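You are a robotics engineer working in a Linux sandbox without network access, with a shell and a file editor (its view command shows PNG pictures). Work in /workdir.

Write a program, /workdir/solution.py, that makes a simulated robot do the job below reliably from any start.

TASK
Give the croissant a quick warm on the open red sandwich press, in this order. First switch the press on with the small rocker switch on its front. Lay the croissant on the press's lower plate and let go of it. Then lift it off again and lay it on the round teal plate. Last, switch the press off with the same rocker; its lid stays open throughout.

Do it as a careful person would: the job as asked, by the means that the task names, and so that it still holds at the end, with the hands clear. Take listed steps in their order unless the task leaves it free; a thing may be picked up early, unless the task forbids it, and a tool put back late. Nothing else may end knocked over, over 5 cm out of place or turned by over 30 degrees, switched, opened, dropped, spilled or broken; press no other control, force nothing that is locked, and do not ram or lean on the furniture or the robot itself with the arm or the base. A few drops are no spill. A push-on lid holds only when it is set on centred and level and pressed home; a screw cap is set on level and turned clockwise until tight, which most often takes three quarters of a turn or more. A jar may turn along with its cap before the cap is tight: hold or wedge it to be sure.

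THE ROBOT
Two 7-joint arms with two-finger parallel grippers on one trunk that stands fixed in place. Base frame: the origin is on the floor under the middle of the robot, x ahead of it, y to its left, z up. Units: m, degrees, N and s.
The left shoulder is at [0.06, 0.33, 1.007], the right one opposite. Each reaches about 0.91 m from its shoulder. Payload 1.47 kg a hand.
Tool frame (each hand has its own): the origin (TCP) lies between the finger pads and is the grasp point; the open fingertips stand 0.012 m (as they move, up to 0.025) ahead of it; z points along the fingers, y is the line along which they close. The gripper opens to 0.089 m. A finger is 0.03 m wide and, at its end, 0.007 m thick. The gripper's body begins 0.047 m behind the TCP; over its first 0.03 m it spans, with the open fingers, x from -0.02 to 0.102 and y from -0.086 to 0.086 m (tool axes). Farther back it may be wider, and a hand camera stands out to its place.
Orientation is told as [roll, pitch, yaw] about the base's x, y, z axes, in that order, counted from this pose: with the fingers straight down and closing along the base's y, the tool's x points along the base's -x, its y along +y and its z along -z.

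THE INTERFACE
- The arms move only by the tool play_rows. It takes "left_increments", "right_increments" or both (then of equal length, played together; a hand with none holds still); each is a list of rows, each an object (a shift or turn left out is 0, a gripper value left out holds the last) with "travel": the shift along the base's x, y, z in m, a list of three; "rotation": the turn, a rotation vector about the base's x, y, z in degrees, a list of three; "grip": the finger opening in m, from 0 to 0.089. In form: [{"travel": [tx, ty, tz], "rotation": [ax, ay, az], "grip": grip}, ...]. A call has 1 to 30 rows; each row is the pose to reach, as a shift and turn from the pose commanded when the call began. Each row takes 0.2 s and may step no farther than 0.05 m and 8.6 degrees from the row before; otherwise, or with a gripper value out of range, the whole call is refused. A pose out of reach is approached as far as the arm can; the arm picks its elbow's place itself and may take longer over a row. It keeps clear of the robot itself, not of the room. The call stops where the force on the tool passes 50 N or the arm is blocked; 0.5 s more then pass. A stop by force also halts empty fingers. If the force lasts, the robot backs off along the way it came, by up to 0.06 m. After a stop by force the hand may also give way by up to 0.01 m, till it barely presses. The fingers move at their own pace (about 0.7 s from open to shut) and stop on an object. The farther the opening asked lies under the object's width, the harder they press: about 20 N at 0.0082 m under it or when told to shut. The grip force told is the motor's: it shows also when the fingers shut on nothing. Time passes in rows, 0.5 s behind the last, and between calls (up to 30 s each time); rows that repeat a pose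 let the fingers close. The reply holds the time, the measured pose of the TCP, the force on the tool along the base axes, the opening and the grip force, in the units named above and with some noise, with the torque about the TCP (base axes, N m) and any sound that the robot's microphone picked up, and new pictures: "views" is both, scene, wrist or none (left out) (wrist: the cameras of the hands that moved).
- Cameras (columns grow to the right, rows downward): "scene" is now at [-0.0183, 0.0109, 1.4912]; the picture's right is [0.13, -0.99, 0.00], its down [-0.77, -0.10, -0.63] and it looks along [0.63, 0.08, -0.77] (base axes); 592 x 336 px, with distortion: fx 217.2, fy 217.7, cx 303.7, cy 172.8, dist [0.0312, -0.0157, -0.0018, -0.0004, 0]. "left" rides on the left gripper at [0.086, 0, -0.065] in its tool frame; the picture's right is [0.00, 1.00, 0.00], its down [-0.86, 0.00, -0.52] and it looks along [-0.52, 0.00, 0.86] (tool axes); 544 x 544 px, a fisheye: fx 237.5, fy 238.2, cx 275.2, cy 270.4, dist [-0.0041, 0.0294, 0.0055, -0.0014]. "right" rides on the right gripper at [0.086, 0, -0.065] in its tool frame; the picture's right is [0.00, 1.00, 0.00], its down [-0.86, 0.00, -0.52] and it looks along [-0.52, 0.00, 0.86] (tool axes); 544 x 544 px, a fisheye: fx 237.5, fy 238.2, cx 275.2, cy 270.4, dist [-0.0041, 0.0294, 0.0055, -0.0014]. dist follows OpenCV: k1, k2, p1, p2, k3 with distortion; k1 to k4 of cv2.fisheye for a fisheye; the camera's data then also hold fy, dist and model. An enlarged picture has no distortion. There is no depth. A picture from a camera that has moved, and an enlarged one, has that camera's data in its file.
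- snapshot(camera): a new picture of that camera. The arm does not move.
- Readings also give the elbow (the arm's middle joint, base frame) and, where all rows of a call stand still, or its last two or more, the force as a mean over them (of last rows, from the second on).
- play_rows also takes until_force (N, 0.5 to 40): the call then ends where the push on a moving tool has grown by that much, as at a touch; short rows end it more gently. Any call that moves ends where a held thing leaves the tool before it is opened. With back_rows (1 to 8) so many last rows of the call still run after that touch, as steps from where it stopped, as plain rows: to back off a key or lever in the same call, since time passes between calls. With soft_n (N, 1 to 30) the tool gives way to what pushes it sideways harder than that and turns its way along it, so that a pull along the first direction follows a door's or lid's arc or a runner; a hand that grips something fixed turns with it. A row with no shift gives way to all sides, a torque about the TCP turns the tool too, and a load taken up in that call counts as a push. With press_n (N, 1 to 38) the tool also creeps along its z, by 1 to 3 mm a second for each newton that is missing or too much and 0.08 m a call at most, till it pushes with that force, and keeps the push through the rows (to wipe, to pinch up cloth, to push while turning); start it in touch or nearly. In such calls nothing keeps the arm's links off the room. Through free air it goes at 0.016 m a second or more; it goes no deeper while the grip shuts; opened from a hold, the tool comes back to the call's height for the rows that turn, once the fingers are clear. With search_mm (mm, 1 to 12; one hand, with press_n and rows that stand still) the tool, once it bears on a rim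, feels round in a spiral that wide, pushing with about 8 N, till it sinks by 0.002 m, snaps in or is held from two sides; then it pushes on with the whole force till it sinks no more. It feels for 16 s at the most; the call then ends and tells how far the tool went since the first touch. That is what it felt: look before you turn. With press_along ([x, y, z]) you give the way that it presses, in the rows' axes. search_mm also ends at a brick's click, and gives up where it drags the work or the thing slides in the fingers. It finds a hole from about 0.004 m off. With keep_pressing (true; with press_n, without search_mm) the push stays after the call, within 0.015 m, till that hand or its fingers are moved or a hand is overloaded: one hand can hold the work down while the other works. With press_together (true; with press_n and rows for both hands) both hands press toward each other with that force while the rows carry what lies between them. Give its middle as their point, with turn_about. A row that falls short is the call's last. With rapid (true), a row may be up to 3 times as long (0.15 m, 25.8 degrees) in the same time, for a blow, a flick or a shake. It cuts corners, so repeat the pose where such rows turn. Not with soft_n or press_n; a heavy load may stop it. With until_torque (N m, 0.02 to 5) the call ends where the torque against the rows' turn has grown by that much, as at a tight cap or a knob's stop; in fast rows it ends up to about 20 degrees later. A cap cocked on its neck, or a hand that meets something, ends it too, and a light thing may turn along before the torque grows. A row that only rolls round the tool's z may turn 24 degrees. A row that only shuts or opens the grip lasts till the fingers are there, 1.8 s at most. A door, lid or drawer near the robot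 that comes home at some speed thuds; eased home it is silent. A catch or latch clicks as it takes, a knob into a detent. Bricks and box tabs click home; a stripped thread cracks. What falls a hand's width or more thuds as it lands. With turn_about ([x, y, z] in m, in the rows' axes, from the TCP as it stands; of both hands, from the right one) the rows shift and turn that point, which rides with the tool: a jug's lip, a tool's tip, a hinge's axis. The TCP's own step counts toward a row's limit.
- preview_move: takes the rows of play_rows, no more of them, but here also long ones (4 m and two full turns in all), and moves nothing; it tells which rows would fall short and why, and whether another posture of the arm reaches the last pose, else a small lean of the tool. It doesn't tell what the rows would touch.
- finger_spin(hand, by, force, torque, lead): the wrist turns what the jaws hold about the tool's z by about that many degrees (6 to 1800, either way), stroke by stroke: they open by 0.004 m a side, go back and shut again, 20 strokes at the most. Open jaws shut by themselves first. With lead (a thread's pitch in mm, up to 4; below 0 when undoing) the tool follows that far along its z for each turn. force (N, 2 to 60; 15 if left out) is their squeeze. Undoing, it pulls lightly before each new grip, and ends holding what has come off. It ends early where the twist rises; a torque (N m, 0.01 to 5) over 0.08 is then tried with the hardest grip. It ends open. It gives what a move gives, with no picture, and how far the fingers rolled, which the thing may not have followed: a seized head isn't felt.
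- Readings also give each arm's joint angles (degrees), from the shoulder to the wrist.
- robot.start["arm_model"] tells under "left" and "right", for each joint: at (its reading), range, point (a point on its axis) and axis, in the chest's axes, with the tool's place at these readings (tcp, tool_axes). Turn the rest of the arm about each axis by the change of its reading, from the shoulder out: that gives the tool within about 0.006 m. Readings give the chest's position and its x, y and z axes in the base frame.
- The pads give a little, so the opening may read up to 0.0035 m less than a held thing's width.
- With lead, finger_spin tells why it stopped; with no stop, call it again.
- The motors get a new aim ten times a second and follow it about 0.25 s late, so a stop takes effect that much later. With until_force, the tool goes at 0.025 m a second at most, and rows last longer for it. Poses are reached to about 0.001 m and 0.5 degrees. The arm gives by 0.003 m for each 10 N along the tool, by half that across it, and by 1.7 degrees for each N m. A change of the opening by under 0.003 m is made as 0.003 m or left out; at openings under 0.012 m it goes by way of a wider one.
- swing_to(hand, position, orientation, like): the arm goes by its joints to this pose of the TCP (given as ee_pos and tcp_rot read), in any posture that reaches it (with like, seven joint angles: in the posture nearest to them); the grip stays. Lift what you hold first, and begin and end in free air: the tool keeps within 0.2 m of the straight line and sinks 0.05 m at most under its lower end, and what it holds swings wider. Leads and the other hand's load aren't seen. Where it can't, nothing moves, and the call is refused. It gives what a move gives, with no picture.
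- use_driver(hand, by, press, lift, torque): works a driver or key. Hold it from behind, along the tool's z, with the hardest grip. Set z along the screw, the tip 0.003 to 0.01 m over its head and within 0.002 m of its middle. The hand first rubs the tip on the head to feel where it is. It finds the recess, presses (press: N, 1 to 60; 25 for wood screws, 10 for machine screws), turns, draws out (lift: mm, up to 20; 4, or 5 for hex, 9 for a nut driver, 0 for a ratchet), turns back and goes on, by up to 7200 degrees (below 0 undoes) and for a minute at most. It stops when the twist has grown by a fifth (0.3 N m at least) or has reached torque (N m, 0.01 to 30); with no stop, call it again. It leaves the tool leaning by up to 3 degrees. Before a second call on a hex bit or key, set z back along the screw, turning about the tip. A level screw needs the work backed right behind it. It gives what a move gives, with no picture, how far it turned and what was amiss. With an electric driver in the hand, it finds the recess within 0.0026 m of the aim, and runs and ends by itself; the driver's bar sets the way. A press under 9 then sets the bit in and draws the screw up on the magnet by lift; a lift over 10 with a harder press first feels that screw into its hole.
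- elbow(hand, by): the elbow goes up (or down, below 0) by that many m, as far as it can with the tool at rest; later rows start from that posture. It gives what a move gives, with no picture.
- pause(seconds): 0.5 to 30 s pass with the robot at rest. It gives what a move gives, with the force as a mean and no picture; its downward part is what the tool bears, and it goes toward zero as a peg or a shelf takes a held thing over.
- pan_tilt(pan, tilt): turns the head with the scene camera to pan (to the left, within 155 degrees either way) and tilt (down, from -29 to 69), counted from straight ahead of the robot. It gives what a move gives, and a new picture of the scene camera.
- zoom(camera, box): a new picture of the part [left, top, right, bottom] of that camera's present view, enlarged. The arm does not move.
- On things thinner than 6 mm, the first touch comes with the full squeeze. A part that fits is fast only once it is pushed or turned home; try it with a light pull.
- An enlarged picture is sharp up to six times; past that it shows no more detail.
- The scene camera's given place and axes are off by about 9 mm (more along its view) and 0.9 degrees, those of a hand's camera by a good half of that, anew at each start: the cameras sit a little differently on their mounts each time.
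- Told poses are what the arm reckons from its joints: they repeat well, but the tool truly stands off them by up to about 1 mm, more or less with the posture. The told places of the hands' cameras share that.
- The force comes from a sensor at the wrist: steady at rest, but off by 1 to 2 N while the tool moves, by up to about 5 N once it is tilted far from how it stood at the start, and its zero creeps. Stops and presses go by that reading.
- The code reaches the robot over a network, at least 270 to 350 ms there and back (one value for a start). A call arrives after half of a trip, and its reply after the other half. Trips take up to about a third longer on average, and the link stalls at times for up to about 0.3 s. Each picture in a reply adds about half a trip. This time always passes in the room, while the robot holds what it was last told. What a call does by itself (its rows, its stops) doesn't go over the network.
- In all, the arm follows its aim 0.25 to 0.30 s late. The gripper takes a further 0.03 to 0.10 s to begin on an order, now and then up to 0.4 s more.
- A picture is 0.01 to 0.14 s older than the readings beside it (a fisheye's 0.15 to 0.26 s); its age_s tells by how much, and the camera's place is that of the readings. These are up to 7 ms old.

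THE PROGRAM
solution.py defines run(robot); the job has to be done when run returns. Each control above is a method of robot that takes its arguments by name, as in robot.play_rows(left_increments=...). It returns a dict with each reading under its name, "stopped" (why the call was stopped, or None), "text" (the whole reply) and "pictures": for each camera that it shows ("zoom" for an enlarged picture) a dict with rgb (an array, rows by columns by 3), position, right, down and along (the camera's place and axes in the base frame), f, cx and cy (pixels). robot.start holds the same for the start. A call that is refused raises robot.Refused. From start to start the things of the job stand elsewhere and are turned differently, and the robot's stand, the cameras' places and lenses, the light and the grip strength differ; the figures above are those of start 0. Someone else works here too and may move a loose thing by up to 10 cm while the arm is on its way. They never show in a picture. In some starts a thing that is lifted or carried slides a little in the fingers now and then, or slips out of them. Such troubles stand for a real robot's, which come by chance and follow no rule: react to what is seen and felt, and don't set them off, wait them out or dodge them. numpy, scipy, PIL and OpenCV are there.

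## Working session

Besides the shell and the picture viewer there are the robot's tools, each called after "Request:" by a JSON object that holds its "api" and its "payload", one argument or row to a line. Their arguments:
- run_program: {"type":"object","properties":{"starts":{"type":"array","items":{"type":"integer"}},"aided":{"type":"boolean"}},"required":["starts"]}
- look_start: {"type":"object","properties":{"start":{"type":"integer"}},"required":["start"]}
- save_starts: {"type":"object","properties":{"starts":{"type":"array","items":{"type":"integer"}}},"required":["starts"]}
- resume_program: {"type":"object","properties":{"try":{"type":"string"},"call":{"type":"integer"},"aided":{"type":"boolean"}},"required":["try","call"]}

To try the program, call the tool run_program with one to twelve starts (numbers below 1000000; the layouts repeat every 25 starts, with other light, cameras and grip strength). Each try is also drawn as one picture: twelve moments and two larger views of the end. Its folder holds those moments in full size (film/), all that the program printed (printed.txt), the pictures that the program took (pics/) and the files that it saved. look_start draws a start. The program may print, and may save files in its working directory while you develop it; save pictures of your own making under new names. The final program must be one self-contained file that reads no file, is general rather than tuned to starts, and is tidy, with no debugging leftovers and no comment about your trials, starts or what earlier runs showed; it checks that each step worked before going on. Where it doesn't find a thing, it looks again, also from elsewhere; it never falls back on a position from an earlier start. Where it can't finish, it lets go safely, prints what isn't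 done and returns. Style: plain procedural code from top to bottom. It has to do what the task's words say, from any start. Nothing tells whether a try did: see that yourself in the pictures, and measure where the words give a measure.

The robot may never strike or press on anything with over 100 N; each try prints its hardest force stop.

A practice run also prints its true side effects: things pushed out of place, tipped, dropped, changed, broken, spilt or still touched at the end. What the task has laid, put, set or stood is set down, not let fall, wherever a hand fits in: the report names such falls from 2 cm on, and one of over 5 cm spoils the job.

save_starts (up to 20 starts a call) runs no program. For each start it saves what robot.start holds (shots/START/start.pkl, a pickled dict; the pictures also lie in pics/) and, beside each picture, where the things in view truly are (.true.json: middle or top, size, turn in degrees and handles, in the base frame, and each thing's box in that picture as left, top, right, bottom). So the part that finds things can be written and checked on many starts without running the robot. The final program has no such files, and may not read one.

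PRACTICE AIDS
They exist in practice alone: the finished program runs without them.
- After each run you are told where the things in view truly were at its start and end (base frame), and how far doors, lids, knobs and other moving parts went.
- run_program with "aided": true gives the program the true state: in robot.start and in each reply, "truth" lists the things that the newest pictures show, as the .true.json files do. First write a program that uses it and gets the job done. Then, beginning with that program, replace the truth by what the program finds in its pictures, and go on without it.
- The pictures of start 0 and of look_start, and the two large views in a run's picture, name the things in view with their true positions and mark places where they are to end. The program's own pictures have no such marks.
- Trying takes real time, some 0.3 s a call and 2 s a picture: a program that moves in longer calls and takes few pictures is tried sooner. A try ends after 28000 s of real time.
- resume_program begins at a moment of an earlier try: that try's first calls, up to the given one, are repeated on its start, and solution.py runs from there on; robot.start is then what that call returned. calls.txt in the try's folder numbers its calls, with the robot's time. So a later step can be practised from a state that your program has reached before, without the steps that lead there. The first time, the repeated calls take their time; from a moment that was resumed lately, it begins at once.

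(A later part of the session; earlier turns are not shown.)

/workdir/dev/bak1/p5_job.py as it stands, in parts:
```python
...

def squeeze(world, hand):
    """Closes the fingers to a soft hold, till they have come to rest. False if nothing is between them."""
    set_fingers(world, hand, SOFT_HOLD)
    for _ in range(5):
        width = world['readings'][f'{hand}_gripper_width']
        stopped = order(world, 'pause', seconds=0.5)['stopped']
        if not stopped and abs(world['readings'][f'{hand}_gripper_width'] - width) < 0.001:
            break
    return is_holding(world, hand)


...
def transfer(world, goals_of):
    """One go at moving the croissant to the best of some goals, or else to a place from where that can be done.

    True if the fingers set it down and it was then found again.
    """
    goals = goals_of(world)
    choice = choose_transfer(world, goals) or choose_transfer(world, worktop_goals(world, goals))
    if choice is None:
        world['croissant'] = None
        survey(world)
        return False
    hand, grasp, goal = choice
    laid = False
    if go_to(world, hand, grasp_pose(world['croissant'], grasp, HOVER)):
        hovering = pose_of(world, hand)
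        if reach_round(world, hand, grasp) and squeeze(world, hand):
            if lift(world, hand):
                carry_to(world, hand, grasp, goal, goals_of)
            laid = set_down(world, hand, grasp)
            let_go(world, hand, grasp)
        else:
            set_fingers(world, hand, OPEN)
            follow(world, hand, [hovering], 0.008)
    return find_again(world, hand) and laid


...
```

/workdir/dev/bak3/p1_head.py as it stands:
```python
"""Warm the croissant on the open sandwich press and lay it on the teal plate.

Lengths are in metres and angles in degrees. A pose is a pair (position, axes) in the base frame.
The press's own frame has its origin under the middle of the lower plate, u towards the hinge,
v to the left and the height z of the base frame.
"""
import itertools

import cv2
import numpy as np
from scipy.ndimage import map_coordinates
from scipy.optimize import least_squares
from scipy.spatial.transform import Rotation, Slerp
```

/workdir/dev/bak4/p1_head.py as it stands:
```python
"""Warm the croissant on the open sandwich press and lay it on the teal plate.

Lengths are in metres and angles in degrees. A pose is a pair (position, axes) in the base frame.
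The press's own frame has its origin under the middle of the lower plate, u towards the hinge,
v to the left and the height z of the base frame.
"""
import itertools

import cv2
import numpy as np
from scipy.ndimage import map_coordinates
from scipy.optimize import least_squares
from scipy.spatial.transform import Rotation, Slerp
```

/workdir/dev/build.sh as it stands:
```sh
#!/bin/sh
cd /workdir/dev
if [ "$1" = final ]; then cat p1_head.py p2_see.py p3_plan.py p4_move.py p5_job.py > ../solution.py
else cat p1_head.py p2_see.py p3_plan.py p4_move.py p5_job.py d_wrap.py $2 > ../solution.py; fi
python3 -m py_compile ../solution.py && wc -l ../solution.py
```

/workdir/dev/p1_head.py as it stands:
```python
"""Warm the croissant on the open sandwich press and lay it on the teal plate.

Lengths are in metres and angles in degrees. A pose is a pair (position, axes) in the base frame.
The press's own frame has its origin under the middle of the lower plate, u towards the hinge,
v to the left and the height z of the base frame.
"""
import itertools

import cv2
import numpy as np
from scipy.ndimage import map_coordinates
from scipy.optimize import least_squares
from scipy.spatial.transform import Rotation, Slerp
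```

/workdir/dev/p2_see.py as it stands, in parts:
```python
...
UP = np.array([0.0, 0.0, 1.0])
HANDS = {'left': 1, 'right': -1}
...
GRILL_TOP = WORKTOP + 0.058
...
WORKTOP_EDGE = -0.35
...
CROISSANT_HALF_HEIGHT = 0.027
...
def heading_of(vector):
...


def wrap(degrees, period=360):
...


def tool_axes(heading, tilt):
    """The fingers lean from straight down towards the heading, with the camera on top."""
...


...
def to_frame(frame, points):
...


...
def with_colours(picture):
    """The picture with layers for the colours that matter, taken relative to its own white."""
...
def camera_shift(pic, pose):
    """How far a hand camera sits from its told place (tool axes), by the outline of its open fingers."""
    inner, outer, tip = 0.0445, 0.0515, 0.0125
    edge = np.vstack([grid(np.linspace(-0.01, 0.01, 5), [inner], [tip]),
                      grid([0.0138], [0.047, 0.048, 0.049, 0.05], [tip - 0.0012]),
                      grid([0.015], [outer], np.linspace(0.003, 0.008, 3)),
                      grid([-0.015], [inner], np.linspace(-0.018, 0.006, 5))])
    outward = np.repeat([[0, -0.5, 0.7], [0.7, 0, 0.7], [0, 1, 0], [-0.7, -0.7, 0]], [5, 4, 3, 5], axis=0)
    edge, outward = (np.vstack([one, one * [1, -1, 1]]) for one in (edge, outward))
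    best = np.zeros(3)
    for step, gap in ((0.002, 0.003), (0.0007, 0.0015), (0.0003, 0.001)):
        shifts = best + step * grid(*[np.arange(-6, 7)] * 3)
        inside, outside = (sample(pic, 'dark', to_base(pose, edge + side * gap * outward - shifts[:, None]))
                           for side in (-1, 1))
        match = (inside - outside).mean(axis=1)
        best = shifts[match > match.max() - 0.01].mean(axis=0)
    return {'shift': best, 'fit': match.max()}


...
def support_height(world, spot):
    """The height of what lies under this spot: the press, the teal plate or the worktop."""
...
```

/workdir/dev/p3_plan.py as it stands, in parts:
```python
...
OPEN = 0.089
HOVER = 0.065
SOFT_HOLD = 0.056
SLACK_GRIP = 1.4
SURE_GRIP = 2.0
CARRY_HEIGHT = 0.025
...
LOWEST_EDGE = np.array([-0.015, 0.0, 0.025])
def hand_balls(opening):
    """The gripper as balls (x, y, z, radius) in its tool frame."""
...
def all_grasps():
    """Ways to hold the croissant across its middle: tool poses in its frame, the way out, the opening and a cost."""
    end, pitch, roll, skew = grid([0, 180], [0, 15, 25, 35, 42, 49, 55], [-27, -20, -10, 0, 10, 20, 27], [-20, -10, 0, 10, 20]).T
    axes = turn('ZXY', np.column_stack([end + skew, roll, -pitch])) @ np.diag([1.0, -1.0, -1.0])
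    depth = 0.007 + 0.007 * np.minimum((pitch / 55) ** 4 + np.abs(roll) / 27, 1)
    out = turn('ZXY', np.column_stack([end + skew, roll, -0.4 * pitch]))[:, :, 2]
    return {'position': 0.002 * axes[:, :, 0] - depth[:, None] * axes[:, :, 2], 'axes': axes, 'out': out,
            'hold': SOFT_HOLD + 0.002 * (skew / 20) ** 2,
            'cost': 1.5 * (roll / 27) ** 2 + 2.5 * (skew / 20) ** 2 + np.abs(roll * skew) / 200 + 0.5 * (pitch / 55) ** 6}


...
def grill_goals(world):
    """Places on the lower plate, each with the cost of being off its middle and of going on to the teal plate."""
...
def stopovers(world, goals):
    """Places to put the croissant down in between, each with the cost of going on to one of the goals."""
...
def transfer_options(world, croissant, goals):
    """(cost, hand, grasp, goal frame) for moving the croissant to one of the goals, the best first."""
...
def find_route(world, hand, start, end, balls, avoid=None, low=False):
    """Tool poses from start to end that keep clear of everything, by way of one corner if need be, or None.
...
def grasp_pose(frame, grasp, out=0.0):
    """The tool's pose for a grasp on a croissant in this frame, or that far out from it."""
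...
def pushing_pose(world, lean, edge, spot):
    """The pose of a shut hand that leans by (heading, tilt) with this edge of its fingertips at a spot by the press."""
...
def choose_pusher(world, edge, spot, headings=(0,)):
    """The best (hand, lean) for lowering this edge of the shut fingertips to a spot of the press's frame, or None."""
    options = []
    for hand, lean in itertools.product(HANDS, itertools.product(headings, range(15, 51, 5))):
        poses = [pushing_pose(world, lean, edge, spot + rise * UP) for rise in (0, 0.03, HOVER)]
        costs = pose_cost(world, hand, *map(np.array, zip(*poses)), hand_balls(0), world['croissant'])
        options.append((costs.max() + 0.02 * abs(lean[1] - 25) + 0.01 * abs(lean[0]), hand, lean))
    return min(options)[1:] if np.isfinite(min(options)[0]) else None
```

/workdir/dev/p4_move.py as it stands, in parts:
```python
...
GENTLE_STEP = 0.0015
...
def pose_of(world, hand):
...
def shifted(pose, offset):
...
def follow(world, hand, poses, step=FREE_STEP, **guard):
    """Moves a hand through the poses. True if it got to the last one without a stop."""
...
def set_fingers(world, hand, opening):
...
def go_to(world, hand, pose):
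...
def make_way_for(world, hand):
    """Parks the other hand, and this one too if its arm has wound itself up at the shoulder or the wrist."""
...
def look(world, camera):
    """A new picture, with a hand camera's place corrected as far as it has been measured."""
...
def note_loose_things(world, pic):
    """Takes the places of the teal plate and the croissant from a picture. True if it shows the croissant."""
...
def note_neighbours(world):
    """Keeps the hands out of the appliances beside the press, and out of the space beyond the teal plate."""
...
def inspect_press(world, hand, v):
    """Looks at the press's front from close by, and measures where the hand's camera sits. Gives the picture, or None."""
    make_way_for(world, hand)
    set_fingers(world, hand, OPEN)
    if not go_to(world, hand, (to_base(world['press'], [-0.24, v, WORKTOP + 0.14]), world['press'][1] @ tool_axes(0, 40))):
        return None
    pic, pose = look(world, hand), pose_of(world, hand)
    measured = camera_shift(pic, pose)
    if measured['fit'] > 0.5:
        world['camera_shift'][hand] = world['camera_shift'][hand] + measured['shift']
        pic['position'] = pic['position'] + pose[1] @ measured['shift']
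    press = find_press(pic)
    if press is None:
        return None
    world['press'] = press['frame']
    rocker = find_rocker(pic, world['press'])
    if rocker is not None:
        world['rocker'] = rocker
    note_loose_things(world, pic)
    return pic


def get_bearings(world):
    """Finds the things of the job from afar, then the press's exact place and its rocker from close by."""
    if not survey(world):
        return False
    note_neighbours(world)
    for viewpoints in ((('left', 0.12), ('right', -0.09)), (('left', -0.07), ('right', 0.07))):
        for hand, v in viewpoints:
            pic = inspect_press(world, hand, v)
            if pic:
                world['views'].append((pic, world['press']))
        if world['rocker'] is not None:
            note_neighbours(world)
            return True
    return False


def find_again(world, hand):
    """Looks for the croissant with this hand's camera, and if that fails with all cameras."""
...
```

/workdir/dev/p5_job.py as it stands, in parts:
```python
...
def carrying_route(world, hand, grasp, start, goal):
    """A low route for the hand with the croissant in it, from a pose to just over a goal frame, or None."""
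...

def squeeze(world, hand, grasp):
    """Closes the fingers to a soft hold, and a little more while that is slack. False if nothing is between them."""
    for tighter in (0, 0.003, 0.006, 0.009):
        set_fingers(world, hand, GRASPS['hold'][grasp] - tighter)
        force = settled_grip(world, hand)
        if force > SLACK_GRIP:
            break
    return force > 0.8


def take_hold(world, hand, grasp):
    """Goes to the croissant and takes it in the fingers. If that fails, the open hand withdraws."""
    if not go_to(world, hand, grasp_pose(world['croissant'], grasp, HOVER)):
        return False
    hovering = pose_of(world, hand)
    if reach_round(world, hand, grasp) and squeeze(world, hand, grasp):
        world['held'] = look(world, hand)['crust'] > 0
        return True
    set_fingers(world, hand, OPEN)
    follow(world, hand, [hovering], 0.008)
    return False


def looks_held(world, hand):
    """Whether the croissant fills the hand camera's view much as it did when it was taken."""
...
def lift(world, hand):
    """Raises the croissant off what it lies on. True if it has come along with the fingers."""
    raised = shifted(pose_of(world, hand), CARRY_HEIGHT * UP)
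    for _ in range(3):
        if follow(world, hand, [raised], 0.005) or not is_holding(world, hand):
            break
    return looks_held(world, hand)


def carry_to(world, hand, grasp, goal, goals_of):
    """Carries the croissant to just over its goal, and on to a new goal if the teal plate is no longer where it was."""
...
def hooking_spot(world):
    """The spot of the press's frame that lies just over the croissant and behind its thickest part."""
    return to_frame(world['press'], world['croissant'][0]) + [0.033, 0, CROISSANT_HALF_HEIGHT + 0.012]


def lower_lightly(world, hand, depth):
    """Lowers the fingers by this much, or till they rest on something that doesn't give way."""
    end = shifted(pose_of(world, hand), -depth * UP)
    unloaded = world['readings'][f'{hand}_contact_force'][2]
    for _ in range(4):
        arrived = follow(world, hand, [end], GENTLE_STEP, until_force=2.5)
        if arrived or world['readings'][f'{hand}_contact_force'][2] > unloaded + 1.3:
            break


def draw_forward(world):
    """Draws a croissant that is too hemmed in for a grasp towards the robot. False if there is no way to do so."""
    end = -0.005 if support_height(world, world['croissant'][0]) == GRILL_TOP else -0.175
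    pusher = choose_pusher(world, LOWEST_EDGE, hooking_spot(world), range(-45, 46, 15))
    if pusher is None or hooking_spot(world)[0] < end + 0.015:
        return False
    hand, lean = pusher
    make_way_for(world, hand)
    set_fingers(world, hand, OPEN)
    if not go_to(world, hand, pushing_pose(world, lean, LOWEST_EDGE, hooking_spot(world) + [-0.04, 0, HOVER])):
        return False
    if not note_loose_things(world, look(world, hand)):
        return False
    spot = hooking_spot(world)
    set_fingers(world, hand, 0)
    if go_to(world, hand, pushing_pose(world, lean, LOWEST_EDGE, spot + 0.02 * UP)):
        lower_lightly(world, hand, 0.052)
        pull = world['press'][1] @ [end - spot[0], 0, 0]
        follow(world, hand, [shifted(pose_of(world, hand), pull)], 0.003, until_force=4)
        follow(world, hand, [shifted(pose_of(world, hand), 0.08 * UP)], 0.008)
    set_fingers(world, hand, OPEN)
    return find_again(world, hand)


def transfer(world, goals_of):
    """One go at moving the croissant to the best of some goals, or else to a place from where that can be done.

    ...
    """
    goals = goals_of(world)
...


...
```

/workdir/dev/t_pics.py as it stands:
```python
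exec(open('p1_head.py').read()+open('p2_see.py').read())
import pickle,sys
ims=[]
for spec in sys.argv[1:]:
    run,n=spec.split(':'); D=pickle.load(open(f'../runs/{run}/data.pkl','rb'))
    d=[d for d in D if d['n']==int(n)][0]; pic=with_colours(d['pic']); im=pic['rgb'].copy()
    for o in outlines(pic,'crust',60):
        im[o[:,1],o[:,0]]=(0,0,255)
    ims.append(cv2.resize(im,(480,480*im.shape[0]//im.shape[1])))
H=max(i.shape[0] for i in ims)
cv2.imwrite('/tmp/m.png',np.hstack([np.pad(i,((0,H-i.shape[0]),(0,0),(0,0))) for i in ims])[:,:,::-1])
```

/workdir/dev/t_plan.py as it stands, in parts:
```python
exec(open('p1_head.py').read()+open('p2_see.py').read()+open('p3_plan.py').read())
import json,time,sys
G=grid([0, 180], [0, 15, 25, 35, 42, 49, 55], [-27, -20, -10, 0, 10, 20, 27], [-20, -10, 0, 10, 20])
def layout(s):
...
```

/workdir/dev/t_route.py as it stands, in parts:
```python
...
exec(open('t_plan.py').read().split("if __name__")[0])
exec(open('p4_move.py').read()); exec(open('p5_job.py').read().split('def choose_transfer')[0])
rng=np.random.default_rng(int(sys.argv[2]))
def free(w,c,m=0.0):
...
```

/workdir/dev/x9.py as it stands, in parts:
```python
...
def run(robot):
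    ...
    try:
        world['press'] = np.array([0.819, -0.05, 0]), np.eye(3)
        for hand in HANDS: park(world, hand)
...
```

```bash
cd /workdir/dev; grep "camera_shift\|find_press\|find_plate" /workdir/runs/037_start410/log.txt | head -30 | cut -c1-130| sed 's/^ *//'; grep -n "picture left" /workdir/runs/037_start410/log.txt | sed -n 3,6p; python3 t_pics.py 037_start410:92 037_start410:111 037_start410:94; cat t_refit.py
```

```text
find_press {frame:<[0.8227, -0.1021, -0.0] [0, 0, 0]> fit:0.89161247} ERR [3.7, -2.1] 
find_press {frame:<[0.8383, -0.095, 0.0] [0, 0, 0]> fit:0.96782506} ERR [19.3, 5.0] 
find_press {frame:<[0.8188, -0.0829, 0.0] [1, 0, 0]> fit:0.99620545} ERR [-0.2, 17.1] 
find_plate {middle:[0.8107, 0.1911, 0.906] fit:1} ERR [5.7, -0.9] 
find_plate {middle:[0.8248, 0.2046, 0.906] fit:1} ERR [19.8, 12.6] 
find_plate {middle:[0.8001, 0.209, 0.906] fit:1} ERR [-4.9, 17.0] 
camera_shift {shift:[0.0009, 0.003, 0.0149] fit:0.49529865}  
find_press {frame:<[0.8176, -0.0909, -0.0] [0, 0, 0]> fit:0.7038461} ERR [-1.4, 9.1] 
find_plate {middle:[0.8052, 0.2067, 0.906] fit:0.7778} ERR [0.2, 14.7] 
camera_shift {shift:[-0.0117, 0.0025, -0.0012] fit:0.87770295}  
find_press {frame:<[0.818, -0.1012, -0.0] [0, 0, 0]> fit:0.8649831} ERR [-1.0, -1.2] 
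find_plate {middle:[0.8031, 0.188, 0.906] fit:0.6528} ERR [-1.9, -4.0] 
camera_shift {shift:[-0.0004, -0.0001, 0.0001] fit:0.8742607}  
find_press {frame:<[0.8176, -0.101, -0.0] [-1, 0, 0]> fit:0.8801565} ERR [-1.4, -1.0] 
find_plate {middle:[0.8022, 0.1881, 0.906] fit:0.6111} ERR [-2.8, -3.9] 
camera_shift {shift:[0.0006, 0.0003, -0.0003] fit:0.8798093}  
find_press {frame:<[0.8182, -0.1013, -0.0] [-1, 0, 0]> fit:0.87622786} ERR [-0.8, -1.3] 
find_plate {middle:[0.803, 0.1882, 0.906] fit:0.5833} ERR [-2.0, -3.8] 
find_plate None  
find_plate None  
find_plate None  
find_plate {middle:[0.8072, 0.1897, 0.906] fit:0.9028} ERR [2.2, -2.3] 
find_plate {middle:[0.8021, 0.2134, 0.906] fit:0.7778} ERR [-2.9, 21.4] 
find_plate {middle:[0.8018, 0.2191, 0.906] fit:0.875} ERR [-3.2, 27.1] 
find_plate {middle:[0.8069, 0.22, 0.906] fit:0.7361} ERR [1.9, 28.0] 
find_plate {middle:[0.8052, 0.2182, 0.906] fit:0.625} ERR [0.2, 26.2] 
find_plate {middle:[0.8058, 0.2166, 0.906] fit:0.375} ERR [0.8, 24.6] 
find_plate {middle:[0.793, 0.2022, 0.906] fit:0.7361} ERR [-12.0, 10.2] 
camera_shift {shift:[-0.0008, -0.0006, 0.0002] fit:0.87821347}  
find_press {frame:<[0.8172, -0.1007, -0.0] [-1, 0, 0]> fit:0.85414934} ERR [-1.8, -0.7] 
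199:      #92 picture left
203:      #94 picture left
206:      #96 picture left
209:      #98 picture left
import sys,time
src=sys.argv[1]
exec(open('p1_head.py').read()+open(src).read())
exec(sys.argv[2])
import pickle,glob
E=[];N=[];T=[]
for f in sorted(sum([glob.glob(f'../runs/{a}*/data.pkl') for a in sys.argv[3:]],[])):
  for d in pickle.load(open(f,'rb')):
    if d['world'].get('press') is None and 'survey' not in d['stack']: continue
    w=dict(d['world']); 
    if w.get('press') is None:
        pp=d['truth']['second sandwich press plate']; w['press']=(np.array(pp['top'][:2]+[0.]),turn('z',pp['yaw']+90)); w['plate']=np.array(d['truth']['teal plate']['centre'])
    if not any(s in d['stack'] for s in ('reach_round','find_again','inspect_press','survey')): continue
    if 'inspect_press' in d['stack'] and d['n']>20: continue
    if 'start205' in f and d['n']>75: continue
    pic=with_colours(d['pic'])
    if d['cam']!='scene': pic['position']=pic['position']+d['pose'][1]@d['world']['camera_shift'][d['cam']]
    if 'croissant' not in d['truth']: continue
    c=d['truth']['croissant']
    kind='sv' if 'survey' in d['stack'] else 'rr' if 'reach_round' in d['stack'] else 'fa' if 'find_again' in d['stack'] else 'ins'
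    t0=time.process_time()
    if kind=='rr' and d['pose'][0][2]-c['centre'][2]<0.055:
        kind='tr'; r=track_croissant(pic,(np.array([c['centre'][0]+.002,c['centre'][1]+.002,support_height(w,np.array(c['centre']))+.027]),turn('z',c['yaw']+2)))
    else: r=find_croissant(w,pic)
    T.append(time.process_time()-t0)
    if c['tilt']==107: kind+='S'
    tag=f.split('/')[2],d['n'],kind,d['cam']
    if r is None: N.append(tag)
    else: E.append((round(float(np.linalg.norm((r['frame'][0]-c['centre'])[:2])*1000),1),tag,round(float(r['fit']),2),round(float(wrap(heading_of(r['frame'][1][:,0])-c['yaw'],180)),1)))
print('time',np.mean(T),np.max(T))
for k in ('sv','ins','rr','tr','fa','svS','rrS','trS','faS'):
    e=[x for x in E if x[1][2]==k]
    if not e: continue
    print(k,len(e),'mm',np.percentile([x[0] for x in e],[50,90,99,100]).round(1),'deg',np.percentile([abs(x[3]) for x in e],[50,90,99,100]).round(1),'fit',np.percentile([x[2] for x in e],[0,10,50]).round(2),'None',len([n for n in N if n[2]==k]))
    for x in sorted(e)[-2:]: print('   ',x)
```

View /tmp/m.png

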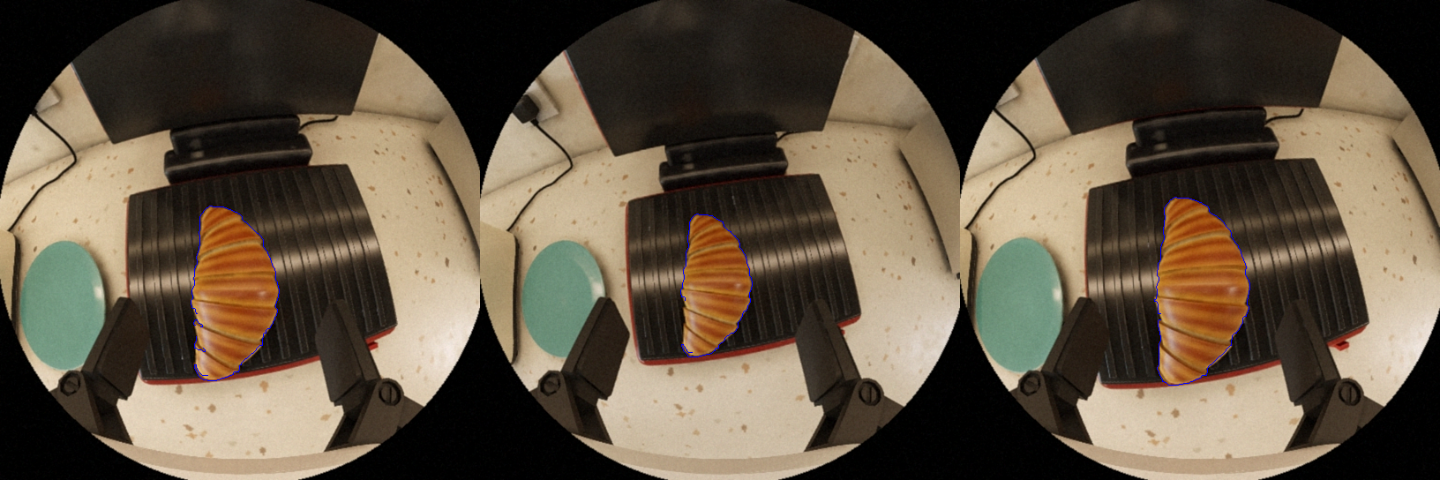

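```bash
cd /workdir/dev; cat > t_shift.py <<'E'
import sys,pickle,glob,time
exec(open('p1_head.py').read()+open('p2_see.py').read())
R=[];seen=set()
for f in sorted(glob.glob('../runs/0[23]*/data.pkl')):
    st=f.split('start')[1].split('/')[0]
    if st in seen or f.split('/')[2][:3] in ('032','033','034','035','036'): continue
    try: D=pickle.load(open(f,'rb'))
    except Exception: continue
    for cam in HANDS:
        ds=[d for d in D if d['cam']==cam and d['width']>0.085]
        ins=[d for d in ds if 'inspect_press' in d['stack']][:1]; sv=[d for d in ds if 'survey' in d['stack']][:1]
        if not ins or not sv: continue
        seen.add(st)
        R.append((st,cam,[(d['pic'],d['pose']) for d in ins+sv]))
pickle.dump(R,open('/tmp/shift.pkl','wb')); print(len(R))
E
python3 t_shift.py; cat > t_shift2.py <<'E'
import sys,pickle,glob,time
exec(open('p1_head.py').read()+open('p2_see.py').read())
R=pickle.load(open('/tmp/shift.pkl','rb')); O=[]
t0=time.process_time()
for st,cam,views in R:
    r=[camera_shift(with_colours(p),pose) for p,pose in views]
    O.append((round(float(r[0]['fit']),2),round(float(r[1]['fit']),2),st,cam,(r[0]['shift']*1000).round(1).tolist(),(r[1]['shift']*1000).round(1).tolist()))
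print((time.process_time()-t0)/len(R)/2)
for o in sorted(O)[:8]: print(o)
S=np.array([o[4] for o in O]); print(S.std(0),np.abs(S).max(0)); print('agree',np.percentile(np.linalg.norm(S-np.array([o[5] for o in O]),axis=1),[50,90,100]))
E
python3 t_shift2.py
```

```text
80
0.04895836286249999
(0.82, 0.23, '309', 'left', [-1.0, 4.3, 7.4], [-2.4, 3.4, 9.2])
(0.84, 0.4, '412', 'right', [-6.6, -2.3, 8.6], [-6.9, -2.2, 8.4])
(0.84, 0.62, '203', 'right', [-3.9, -2.4, 10.2], [-4.1, -2.1, 9.3])
(0.85, 0.24, '414', 'left', [-1.3, 6.3, 9.8], [-2.1, 5.6, 9.3])
(0.86, 0.26, '223', 'left', [-2.4, 3.3, 9.4], [-7.8, 0.4, 13.4])
(0.86, 0.41, '204', 'left', [4.1, -1.0, 2.4], [3.2, -0.9, 0.1])
(0.86, 0.49, '306', 'right', [-2.0, -1.0, 6.2], [-3.1, -0.7, 5.5])
(0.87, 0.23, '404', 'left', [0.5, 2.6, -10.9], [-2.2, -0.2, -8.0])
[4.11874507 3.63412988 5.6299728 ] [12.7  8.7 18. ]
agree [ 2.8380388  12.48333923 31.30319473]
```

```bash
cd /workdir/dev; sed -i "s/if st in seen or /if /; s/st=f.split('start')\[1\].split('\/')\[0\]/st=f.split('\/')[2]/; s/0\[23\]\*/0[123]*/" t_shift.py; python3 t_shift.py; python3 t_shift2.py; sed -i 's/for step, gap in ((0.002, 0.003), (0.0007, 0.0015), (0.0003, 0.001)):/for step, gap in ((0.004, 0.004), (0.002, 0.003), (0.0007, 0.0015), (0.0003, 0.001)):/' p2_see.py; python3 t_shift2.py
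```

```text
156
0.04954229735897436
(0.5, 0.13, '037_start410', 'left', [0.9, 3.0, 14.9], [-6.6, 3.8, -6.7])
(0.82, 0.23, '030_start309', 'left', [-1.0, 4.3, 7.4], [-2.4, 3.4, 9.2])
(0.83, 0.29, '013_start72', 'left', [-2.1, 0.3, 6.9], [-6.9, -2.5, 9.2])
(0.83, 0.51, '019_start21', 'right', [2.6, 2.0, 2.2], [2.3, 2.4, 1.5])
(0.83, 0.62, '024_start203', 'right', [-3.5, -2.0, 10.2], [-4.1, -2.1, 9.3])
(0.84, 0.4, '031_start412', 'right', [-6.6, -2.3, 8.6], [-6.9, -2.2, 8.4])
(0.84, 0.62, '023_start203', 'right', [-3.9, -2.4, 10.2], [-4.1, -2.1, 9.3])
(0.85, 0.17, '019_start18', 'left', [3.1, -1.5, -0.4], [-8.5, -7.0, -6.3])
[4.26871387 3.3997005  5.41531481] [12.7  8.7 18. ]
agree [ 3.33824269 14.95854645 31.30319473]
0.062461419211538464
(0.82, 0.23, '030_start309', 'left', [-1.0, 4.3, 7.4], [-2.4, 3.4, 9.2])
(0.83, 0.29, '013_start72', 'left', [-2.1, 0.3, 6.9], [-6.8, -2.5, 9.1])
(0.83, 0.51, '019_start21', 'right', [2.6, 2.0, 2.2], [2.3, 2.4, 1.5])
(0.83, 0.62, '024_start203', 'right', [-3.5, -2.0, 10.2], [-4.2, -2.1, 9.3])
(0.84, 0.4, '031_start412', 'right', [-6.6, -2.3, 8.6], [-6.9, -2.2, 8.4])
(0.85, 0.16, '019_start18', 'left', [3.1, -1.5, -0.4], [1.1, -2.6, -6.1])
(0.85, 0.24, '031_start414', 'left', [-1.3, 6.3, 9.8], [-2.1, 5.6, 9.3])
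(0.85, 0.62, '023_start203', 'right', [-3.9, -2.4, 10.2], [-4.2, -2.1, 9.3])
[4.2718889  3.41711283 5.48734105] [12.7  8.7 19. ]
agree [ 5.48455898 36.47630803 53.61893322]
```

```bash
cd /workdir/dev; cat > /tmp/t.py <<'E'
import pickle,os
os.chdir('/workdir/dev')
exec(open('p1_head.py').read()+open('p2_see.py').read())
R=pickle.load(open('/tmp/shift.pkl','rb'))
for st,cam,views in R:
    if '410' in st: print(st,cam,[(round(float(r['fit']),2),(r['shift']*1000).round(1).tolist()) for r in (camera_shift(with_colours(p),pose) for p,pose in views)])
E
python3 /tmp/t.py; grep camera_shift /workdir/runs/031_start410/log.txt | head -3
```

```text
031_start410 left [(0.91, [-3.4, 5.3, 18.1]), (0.12, [20.9, -17.5, 16.7])]
031_start410 right [(0.88, [-11.4, 2.4, -1.4]), (0.36, [-13.1, 3.6, -0.7])]
037_start410 left [(0.92, [-4.5, 5.6, 19.0]), (0.12, [22.0, -17.0, 15.8])]
037_start410 right [(0.88, [-11.7, 2.5, -1.2]), (0.25, [-5.5, -0.6, -10.4])]
  camera_shift {shift:[-0.0034, 0.0055, 0.018] fit:0.9044688}  
  camera_shift {shift:[-0.0114, 0.0024, -0.0014] fit:0.87662834}  
    camera_shift {shift:[-0.001, 0.0001, 0.0004] fit:0.8681874}  
```

```bash
cd /workdir/dev; python3 - <<'E'
def sub(f, old, new):
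    s = open(f).read(); assert s.count(old) == 1, (f, old[:50], s.count(old)); open(f, 'w').write(s.replace(old, new))
sub('p4_move.py', "if measured['fit'] > 0.5:", "if measured['fit'] > 0.7:")
sub('p4_move.py', '''        if world['rocker'] is not None:
            note_neighbours(world)
            return True
    return False
''', '''        if world['rocker'] is not None and all(shift.any() for shift in world['camera_shift'].values()):
            break
    note_neighbours(world)
    return world['rocker'] is not None
''')
sub('p5_job.py', '''    return looks_held(world, hand)


def carry_to''', '''    return world['readings'][f'{hand}_gripper_force'] > EMPTY_GRIP and looks_held(world, hand)


def carry_to''')
sub('p3_plan.py', 'SLACK_GRIP = 1.4\n', 'EMPTY_GRIP = 0.45\nSLACK_GRIP = 1.4\n')
sub('p5_job.py', '''    return to_frame(world['press'], world['croissant'][0]) + [0.033, 0, CROISSANT_HALF_HEIGHT + 0.012]
''', '''    middle, axes = world['croissant']
    return to_frame(world['press'], middle) + [0.033, 0, CROISSANT_HALF_HEIGHT + 0.012 + 0.058 * abs(axes[2, 0])]
''')
sub('p5_job.py', '''def lower_lightly(world, hand, depth):
    """Lowers the fingers by this much, or till they rest on something that doesn't give way."""
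    end = shifted(pose_of(world, hand), -depth * UP)
''', '''def lower_lightly(world, hand, end):
    """Lowers the fingers to a pose, or till they rest on something that doesn't give way."""
''')
sub('p5_job.py', '''    end = -0.005 if support_height(world, world['croissant'][0]) == GRILL_TOP else -0.175
''', '''    support = support_height(world, world['croissant'][0])
    end = -0.005 if support == GRILL_TOP else -0.175
''')
sub('p5_job.py', '''        lower_lightly(world, hand, 0.052)
''', '''        lower_lightly(world, hand, pushing_pose(world, lean, LOWEST_EDGE, [*spot[:2], support + 0.034]))
''')
E
cat t_route.py; cat t_plan.py | head -40
```

```text
# offline: plans for displaced croissants, with the true clearance of each carrying route
exec(open('t_plan.py').read().split("if __name__")[0])
exec(open('p4_move.py').read()); exec(open('p5_job.py').read().split('def choose_transfer')[0])
rng=np.random.default_rng(int(sys.argv[2]))
def free(w,c,m=0.0):
    b=croissant_balls(c); b[:,3]=CHAIN_RADIUS[::2]; p=to_frame(w['press'],b[:,:3])
    for lo,hi in [([-0.118,-0.148],[0.3,0.148]),([-0.122,-2],[1,-0.432]),([0.21,-2],[1,2])]:
        g=np.linalg.norm(np.maximum(np.maximum(np.array(lo)-p[:,:2],p[:,:2]-hi),0),axis=1)
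        if (g<b[:,3]+m).any(): return False
    return p[:,0].min()>-0.35
tot=0; res={}
for s in range(25):
    w,c=layout(s); gg=grill_goals(w); out=[]; n=0; wg=None
    while n<int(sys.argv[1]):
        a=rng.uniform(0,2*np.pi); r=rng.uniform(0.05,0.1)*(n>0); c2=(c[0]+[r*np.cos(a),r*np.sin(a),0],c[1])
        if n and not free(w,c2,0.005): continue
        n+=1; w['croissant']=c2; tag='NONE'
        for name in 'DW':
            if name=='W': wg=wg or stopovers(w,gg)
            for k,(_,h,g,goal) in enumerate(transfer_options(w,c2,gg if name=='D' else wg)[:25]):
                park=np.array([0.38,0.42*HANDS[h],1.22]),tool_axes(-5*HANDS[h],45)
                ap=find_route(w,h,park,grasp_pose(c2,g,HOVER),hand_balls(OPEN),c2)
                A=grasp_pose(c2,g); ca=carrying_route(w,h,g,(A[0]+CARRY_HEIGHT*UP,A[1]),goal)
                if ap and ca:
                    L=sum(np.linalg.norm(p[0]-q[0]) for p,q in zip(ca,ca[1:])); tag=name+('' if k==0 else '+')
                    out.append(f"{tag}{k or ''}:{L:.2f}/{max(p[0][2] for p in ca):.2f}"); break
            if tag!='NONE': break
        if tag=='NONE': out.append(f"NONE{(to_frame(w['press'],c2[0])[:2]*1000).astype(int)}")
        res[tag]=res.get(tag,0)+1
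    print(s,*out)
print(res)
exec(open('p1_head.py').read()+open('p2_see.py').read()+open('p3_plan.py').read())
import json,time,sys
G=grid([0, 180], [0, 15, 25, 35, 42, 49, 55], [-27, -20, -10, 0, 10, 20, 27], [-20, -10, 0, 10, 20])
def layout(s):
    T={}
    for c in ['scene','left','right']:
        for t in json.load(open(f'../shots/{s}/pics/000_{c}.true.json'))['things']: T[t['name']]=t
    pp=T['second sandwich press plate']
    w={'press':(np.array(pp['top'][:2]+[0.]),turn('z',pp['yaw']+90)),'plate':np.array(T['teal plate']['centre'][:2]+[PLATE_WELL]),'neighbours':[(-0.114,-0.429),(-0.145,0.405)],'setbacks':{'left':[],'right':[]}}
    return w,(np.array(T['croissant']['centre']),turn('z',T['croissant']['yaw']))
def desc(w,o):
    return '%.1f %s g%s -> %s h%d'%(o[0],o[1][0],G[o[2]][1:].astype(int),(to_frame(w['press'],o[3][0])[:2]*1000).round().astype(int),wrap(heading_of(o[3][1][:,0])+G[o[2]][0]))
if __name__=='__main__':
  for s in range(25):
    w,c=layout(s); t0=time.time()
    gg=grill_goals(w); o=transfer_options(w,c,gg); t1=time.time()
    if not o: print(s,'NONE',np.min(gg[1]),[np.min(grasp_costs(w,h,[c])) for h in HANDS]); continue
    o2=transfer_options(w,o[0][3],plate_goals(w))
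    rr=[]
    for a,oo in ((c,o[0]),(o[0][3],o2[0])):
        _,h,g,goal=oo
        A=grasp_pose(a,g);B=grasp_pose(goal,g)
        balls=np.vstack([hand_balls(0.06),croissant_balls((to_frame(A,a[0]),A[1].T@a[1]))])
        r=find_route(w,h,(A[0]+CARRY_HEIGHT*UP,A[1]),(B[0]+CARRY_HEIGHT*UP,B[1]),balls,low=True)
        rr.append(r and round(max(p[0][2] for p in r),3))
    print(s,desc(w,o[0]),'|',desc(w,o2[0]),rr,'%.1fs %.1fs'%(t1-t0,time.time()-t1))
```

```bash
cd /workdir/dev; cat > t_area.py <<'E'
# offline: what can be done about a displaced croissant
src=open('t_route.py').read().split('tot=0')[0]
exec(src); exec(open('p5_job.py').read().split('def hooking_spot')[1].split('def lower_lightly')[0].join(['def hooking_spot','']))
from multiprocessing import Pool
SK=np.abs(G[:,3])
def can(w,c2,goals):
    best=None
    for k,(cost,h,g,goal) in enumerate(transfer_options(w,c2,goals)[:25]):
        park=np.array([0.38,0.42*HANDS[h],1.22]),tool_axes(-5*HANDS[h],45)
        A=grasp_pose(c2,g)
        if find_route(w,h,park,grasp_pose(c2,g,HOVER),hand_balls(OPEN),c2) and carrying_route(w,h,g,(A[0]+CARRY_HEIGHT*UP,A[1]),goal): return g
def one(s):
    rng=np.random.default_rng(s+100*int(sys.argv[2]))
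    w,c=layout(s); w['croissant']=c; gg=grill_goals(w); wg=stopovers(w,gg); out=[]
    while len(out)<int(sys.argv[1]):
        a=rng.uniform(0,2*np.pi); r=rng.uniform(0.04,0.1)*(len(out)>0); c2=(c[0]+[r*np.cos(a),r*np.sin(a),0],c[1])
        if out and not free(w,c2,0.005): continue
        w['croissant']=c2; g=can(w,c2,gg); tag='D'
        if g is None: g=can(w,c2,wg); tag='W'
        p=choose_pusher(w,LOWEST_EDGE,hooking_spot(w),range(-45,46,15)) is not None and hooking_spot(w)[0]>-0.16
        tag=('X' if g is None else tag+('s' if SK[g]>15 else ''))
        if tag!='D' and tag!='W': tag+='p' if p else '-'
        out.append((s,len(out)==0,tag,(to_frame(w['press'],c2[0])[:2]*1000).astype(int).tolist(),int(wrap(heading_of(c[1][:,0]),180))))
    return out
if __name__=='__main__':
    R=sum(Pool(8).map(one,range(25)),[])
    from collections import Counter
    print('unmoved',Counter(r[2] for r in R if r[1])); print('moved',Counter(r[2] for r in R if not r[1]))
    print([(r[0],r[2],*r[3],r[4]) for r in R if r[2][-1]=='-'])
E
nproc; time OMP_NUM_THREADS=1 python3 t_area.py 17 1
```

```text
2
unmoved Counter({'D': 25})
moved Counter({'D': 380, 'X-': 14, 'Xp': 4, 'Dsp': 2})
[(1, 'X-', 64, -385, 19), (1, 'X-', 59, -391, 19), (13, 'X-', 105, -298, -82), (13, 'X-', 111, -331, -82), (13, 'X-', 85, -331, -82), (19, 'X-', 123, -217, -20), (19, 'X-', 97, -250, -20), (19, 'X-', 69, -189, -20), (19, 'X-', 98, -247, -20), (19, 'X-', 129, -312, -20), (23, 'X-', -163, -547, -90), (23, 'X-', -165, -567, -90), (23, 'X-', -160, -587, -90), (23, 'X-', -159, -447, -90)]
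real	0m51.318s
user	1m26.277s
sys	0m6.277s
```

```bash
cd /workdir/dev; sed -i 's/\[-20, -10, 0, 10, 20\])/[-10, 0, 10])/' d_wrap.py t_plan.py; python3 - <<'E'
def sub(f, old, new):
    s = open(f).read(); assert s.count(old) == 1, (f, old[:50], s.count(old)); open(f, 'w').write(s.replace(old, new))
sub('p3_plan.py', "[-27, -20, -10, 0, 10, 20, 27], [-20, -10, 0, 10, 20]).T", "[-27, -20, -10, 0, 10, 20, 27], [-10, 0, 10]).T")
sub('p3_plan.py', """            'hold': SOFT_HOLD + 0.002 * (skew / 20) ** 2,
            'cost': 1.5 * (roll / 27) ** 2 + 2.5 * (skew / 20) ** 2 +""", """            'cost': 1.5 * (roll / 27) ** 2 + 0.6 * (skew / 10) ** 2 +""")
sub('p3_plan.py', "tool poses in its frame, the way out, the opening and a cost.", "tool poses in its frame, the way out and a cost.")
sub('p3_plan.py', "range(15, 51, 5)", "range(15, 66, 5)")
sub('p5_job.py', "def squeeze(world, hand, grasp):", "def squeeze(world, hand):")
sub('p5_job.py', "GRASPS['hold'][grasp] - tighter", "SOFT_HOLD - tighter")
sub('p5_job.py', "and squeeze(world, hand, grasp):", "and squeeze(world, hand):")
E
sed -i 's/range(-45,46,15)) is not None and hooking_spot(w)\[0\]>-0.16/range(-60,61,15)) is not None and hooking_spot(w)[0]>-0.19/' t_area.py; OMP_NUM_THREADS=1 python3 t_area.py 17 1
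```

```text
unmoved Counter({'D': 25})
moved Counter({'D': 380, 'Xp': 11, 'X-': 9})
[(19, 'X-', 123, -217, -20), (19, 'X-', 97, -250, -20), (19, 'X-', 69, -189, -20), (19, 'X-', 98, -247, -20), (19, 'X-', 129, -312, -20), (23, 'X-', -163, -547, -90), (23, 'X-', -165, -567, -90), (23, 'X-', -160, -587, -90), (23, 'X-', -159, -447, -90)]
```

```bash
cd /workdir/dev; sed -i 's/p=choose_pusher(w,LOWEST_EDGE,hooking_spot(w),range(-60,61,15)) is not None and/p=any(choose_pusher(w,LOWEST_EDGE,hooking_spot(w)-[b,0,0],range(-60,61,15)) is not None for b in (0,0.02,0.033)) and/' t_area.py; OMP_NUM_THREADS=1 python3 t_area.py 17 1; OMP_NUM_THREADS=1 python3 t_area.py 25 2
```

```text
unmoved Counter({'D': 25})
moved Counter({'D': 380, 'Xp': 18, 'X-': 2})
[(19, 'X-', 123, -217, -20), (19, 'X-', 129, -312, -20)]
unmoved Counter({'D': 25})
moved Counter({'D': 571, 'Xp': 20, 'X-': 9})
[(19, 'X-', 99, -378, -20), (19, 'X-', 110, -274, -20), (19, 'X-', 109, -267, -20), (19, 'X-', 128, -280, -20), (19, 'X-', 109, -311, -20), (19, 'X-', 99, -322, -20), (19, 'X-', 128, -231, -20), (19, 'X-', 129, -355, -20), (19, 'X-', 99, -343, -20)]
```

```bash
cd /workdir/dev; python3 - <<'E'
s = open('p5_job.py').read()
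a, b = s.index('def hooking_spot'), s.index('def transfer(')
open('p5_job.py', 'w').write(s[:a] + '''def over_croissant(world, behind):
    """The spot of the press's frame that lies just over the croissant, this far behind its middle."""
    middle, axes = world['croissant']
    return to_frame(world['press'], middle) + [behind, 0, CROISSANT_HALF_HEIGHT + 0.012 + 0.058 * abs(axes[2, 0])]


def lower_lightly(world, hand, end):
    """Lowers the fingers to a pose, or till they rest on something that doesn't give way."""
    unloaded = world['readings'][f'{hand}_contact_force'][2]
    for _ in range(4):
        arrived = follow(world, hand, [end], GENTLE_STEP, until_force=2.5)
        if arrived or world['readings'][f'{hand}_contact_force'][2] > unloaded + 1.3:
            break


def draw_forward(world):
    """Draws a croissant that is too hemmed in or too far for a grasp towards the robot, with the shut fingertips.

    False if there is no way to do so.
    """
    u = to_frame(world['press'], world['croissant'][0])[0]
    support = support_height(world, world['croissant'][0])
    way = u + 0.035 if support == GRILL_TOP else max(u + 0.205, 0.05)
    for behind in (0.033, 0.015, 0):
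        pusher = choose_pusher(world, LOWEST_EDGE, over_croissant(world, behind), range(-60, 61, 15))
        if pusher:
            break
    if pusher is None or way < 0.015 or u - way < WORKTOP_EDGE + 0.08:
        return False
    hand, lean = pusher
    make_way_for(world, hand)
    set_fingers(world, hand, OPEN)
    if go_to(world, hand, pushing_pose(world, lean, LOWEST_EDGE, over_croissant(world, -0.02) + HOVER * UP)):
        note_loose_things(world, look(world, hand))
    spot = over_croissant(world, behind)
    set_fingers(world, hand, 0)
    if go_to(world, hand, pushing_pose(world, lean, LOWEST_EDGE, spot + 0.02 * UP)):
        lower_lightly(world, hand, pushing_pose(world, lean, LOWEST_EDGE, [*spot[:2], support + 0.034]))
        follow(world, hand, [shifted(pose_of(world, hand), -way * world['press'][1][:, 0])], 0.003, until_force=4)
        follow(world, hand, [shifted(pose_of(world, hand), 0.08 * UP)], 0.008, until_force=10)
    set_fingers(world, hand, OPEN)
    return find_again(world, hand)


''' + s[b:])
E
sed -i 's/hooking_spot(w)-\[b,0,0\]/over_croissant(w,b)/; s/(0,0.02,0.033)/(0.033,0.015,0)/; s/hooking_spot(w)\[0\]>-0.19/over_croissant(w,0)[0]>-0.22/; s/def hooking_spot/def over_croissant/g' t_area.py; ./build.sh dev x9.py; sed -i 's/np.array(\[0.819, -0.05, 0\])/np.array([0.85, -0.08, 0])/' x9.py; ./build.sh dev x9.py; sed -n 78p /workdir/runs/037_start417/calls.txt
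```

```text
1256 ../solution.py
1256 ../solution.py
78 149.3 s snapshot
```

Request:
{"api": "resume_program", "payload": {
  "try": "037_start417",
  "call": 78,
  "aided": true
}}

```text
start 417: the program ran to its end; ended at 317 s after 75 calls; force stops 0; side effects: none; picture: runs/038_start417/film.png
truly, at the start (base frame, m): sandwich press switch middle [0.749, -0.21, 0.928], turned to -7.0 degrees (shut -7.0, open 7.0); croissant middle [0.64, -0.24, 0.927], turned -106.0 degrees; second sandwich press plate top [0.869, -0.1, 0.958], turned -90.0 degrees; teal plate middle [0.878, 0.184, 0.908], turned 86.0 degrees
truly, at the end (base frame, m): sandwich press switch middle [0.749, -0.21, 0.928], turned to -7.0 degrees (shut -7.0, open 7.0); croissant middle [0.88, 0.187, 0.935], turned -159.0 degrees; second sandwich press plate top [0.869, -0.1, 0.958], turned -90.0 degrees; teal plate middle [0.879, 0.19, 0.908], turned 81.0 degrees; sandwich press middle [0.886, -0.1, 0.934], turned -90.0 degrees; sandwich press plate middle [1.049, -0.1, 1.106], turned to 100.0 degrees (shut 0.0, open 100.0); toaster browning dial middle [0.721, 0.37, 0.938], turned to 100.0 degrees (shut 0.0, open 250.0)
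truly, parts that move: sandwich press switch turns from -7 (shut) to 7 (open) degrees: -7 at the start, -7 to 7 on the way, -7 at the end; toaster browning dial turns from 0 (shut) to 250 (open) degrees: 100 at the start, 100 to 100 on the way, 100 at the end; toaster lever slides from 0 (shut) to 76 (open) mm: -0 at the start, -0 to -0 on the way, -0 at the end; sandwich press plate turns from 0 (shut) to 100 (open) degrees: 100 at the start, 100 to 100 on the way, 100 at the end; toaster cancel button slides from 0 (shut) to 2 (open) mm: -0 at the start, -0 to -0 on the way, -0 at the end; napkin drawer slides from 0 (shut) to 420 (open) mm: -0 at the start, -0 to -0 on the way, -0 at the end
True True
```

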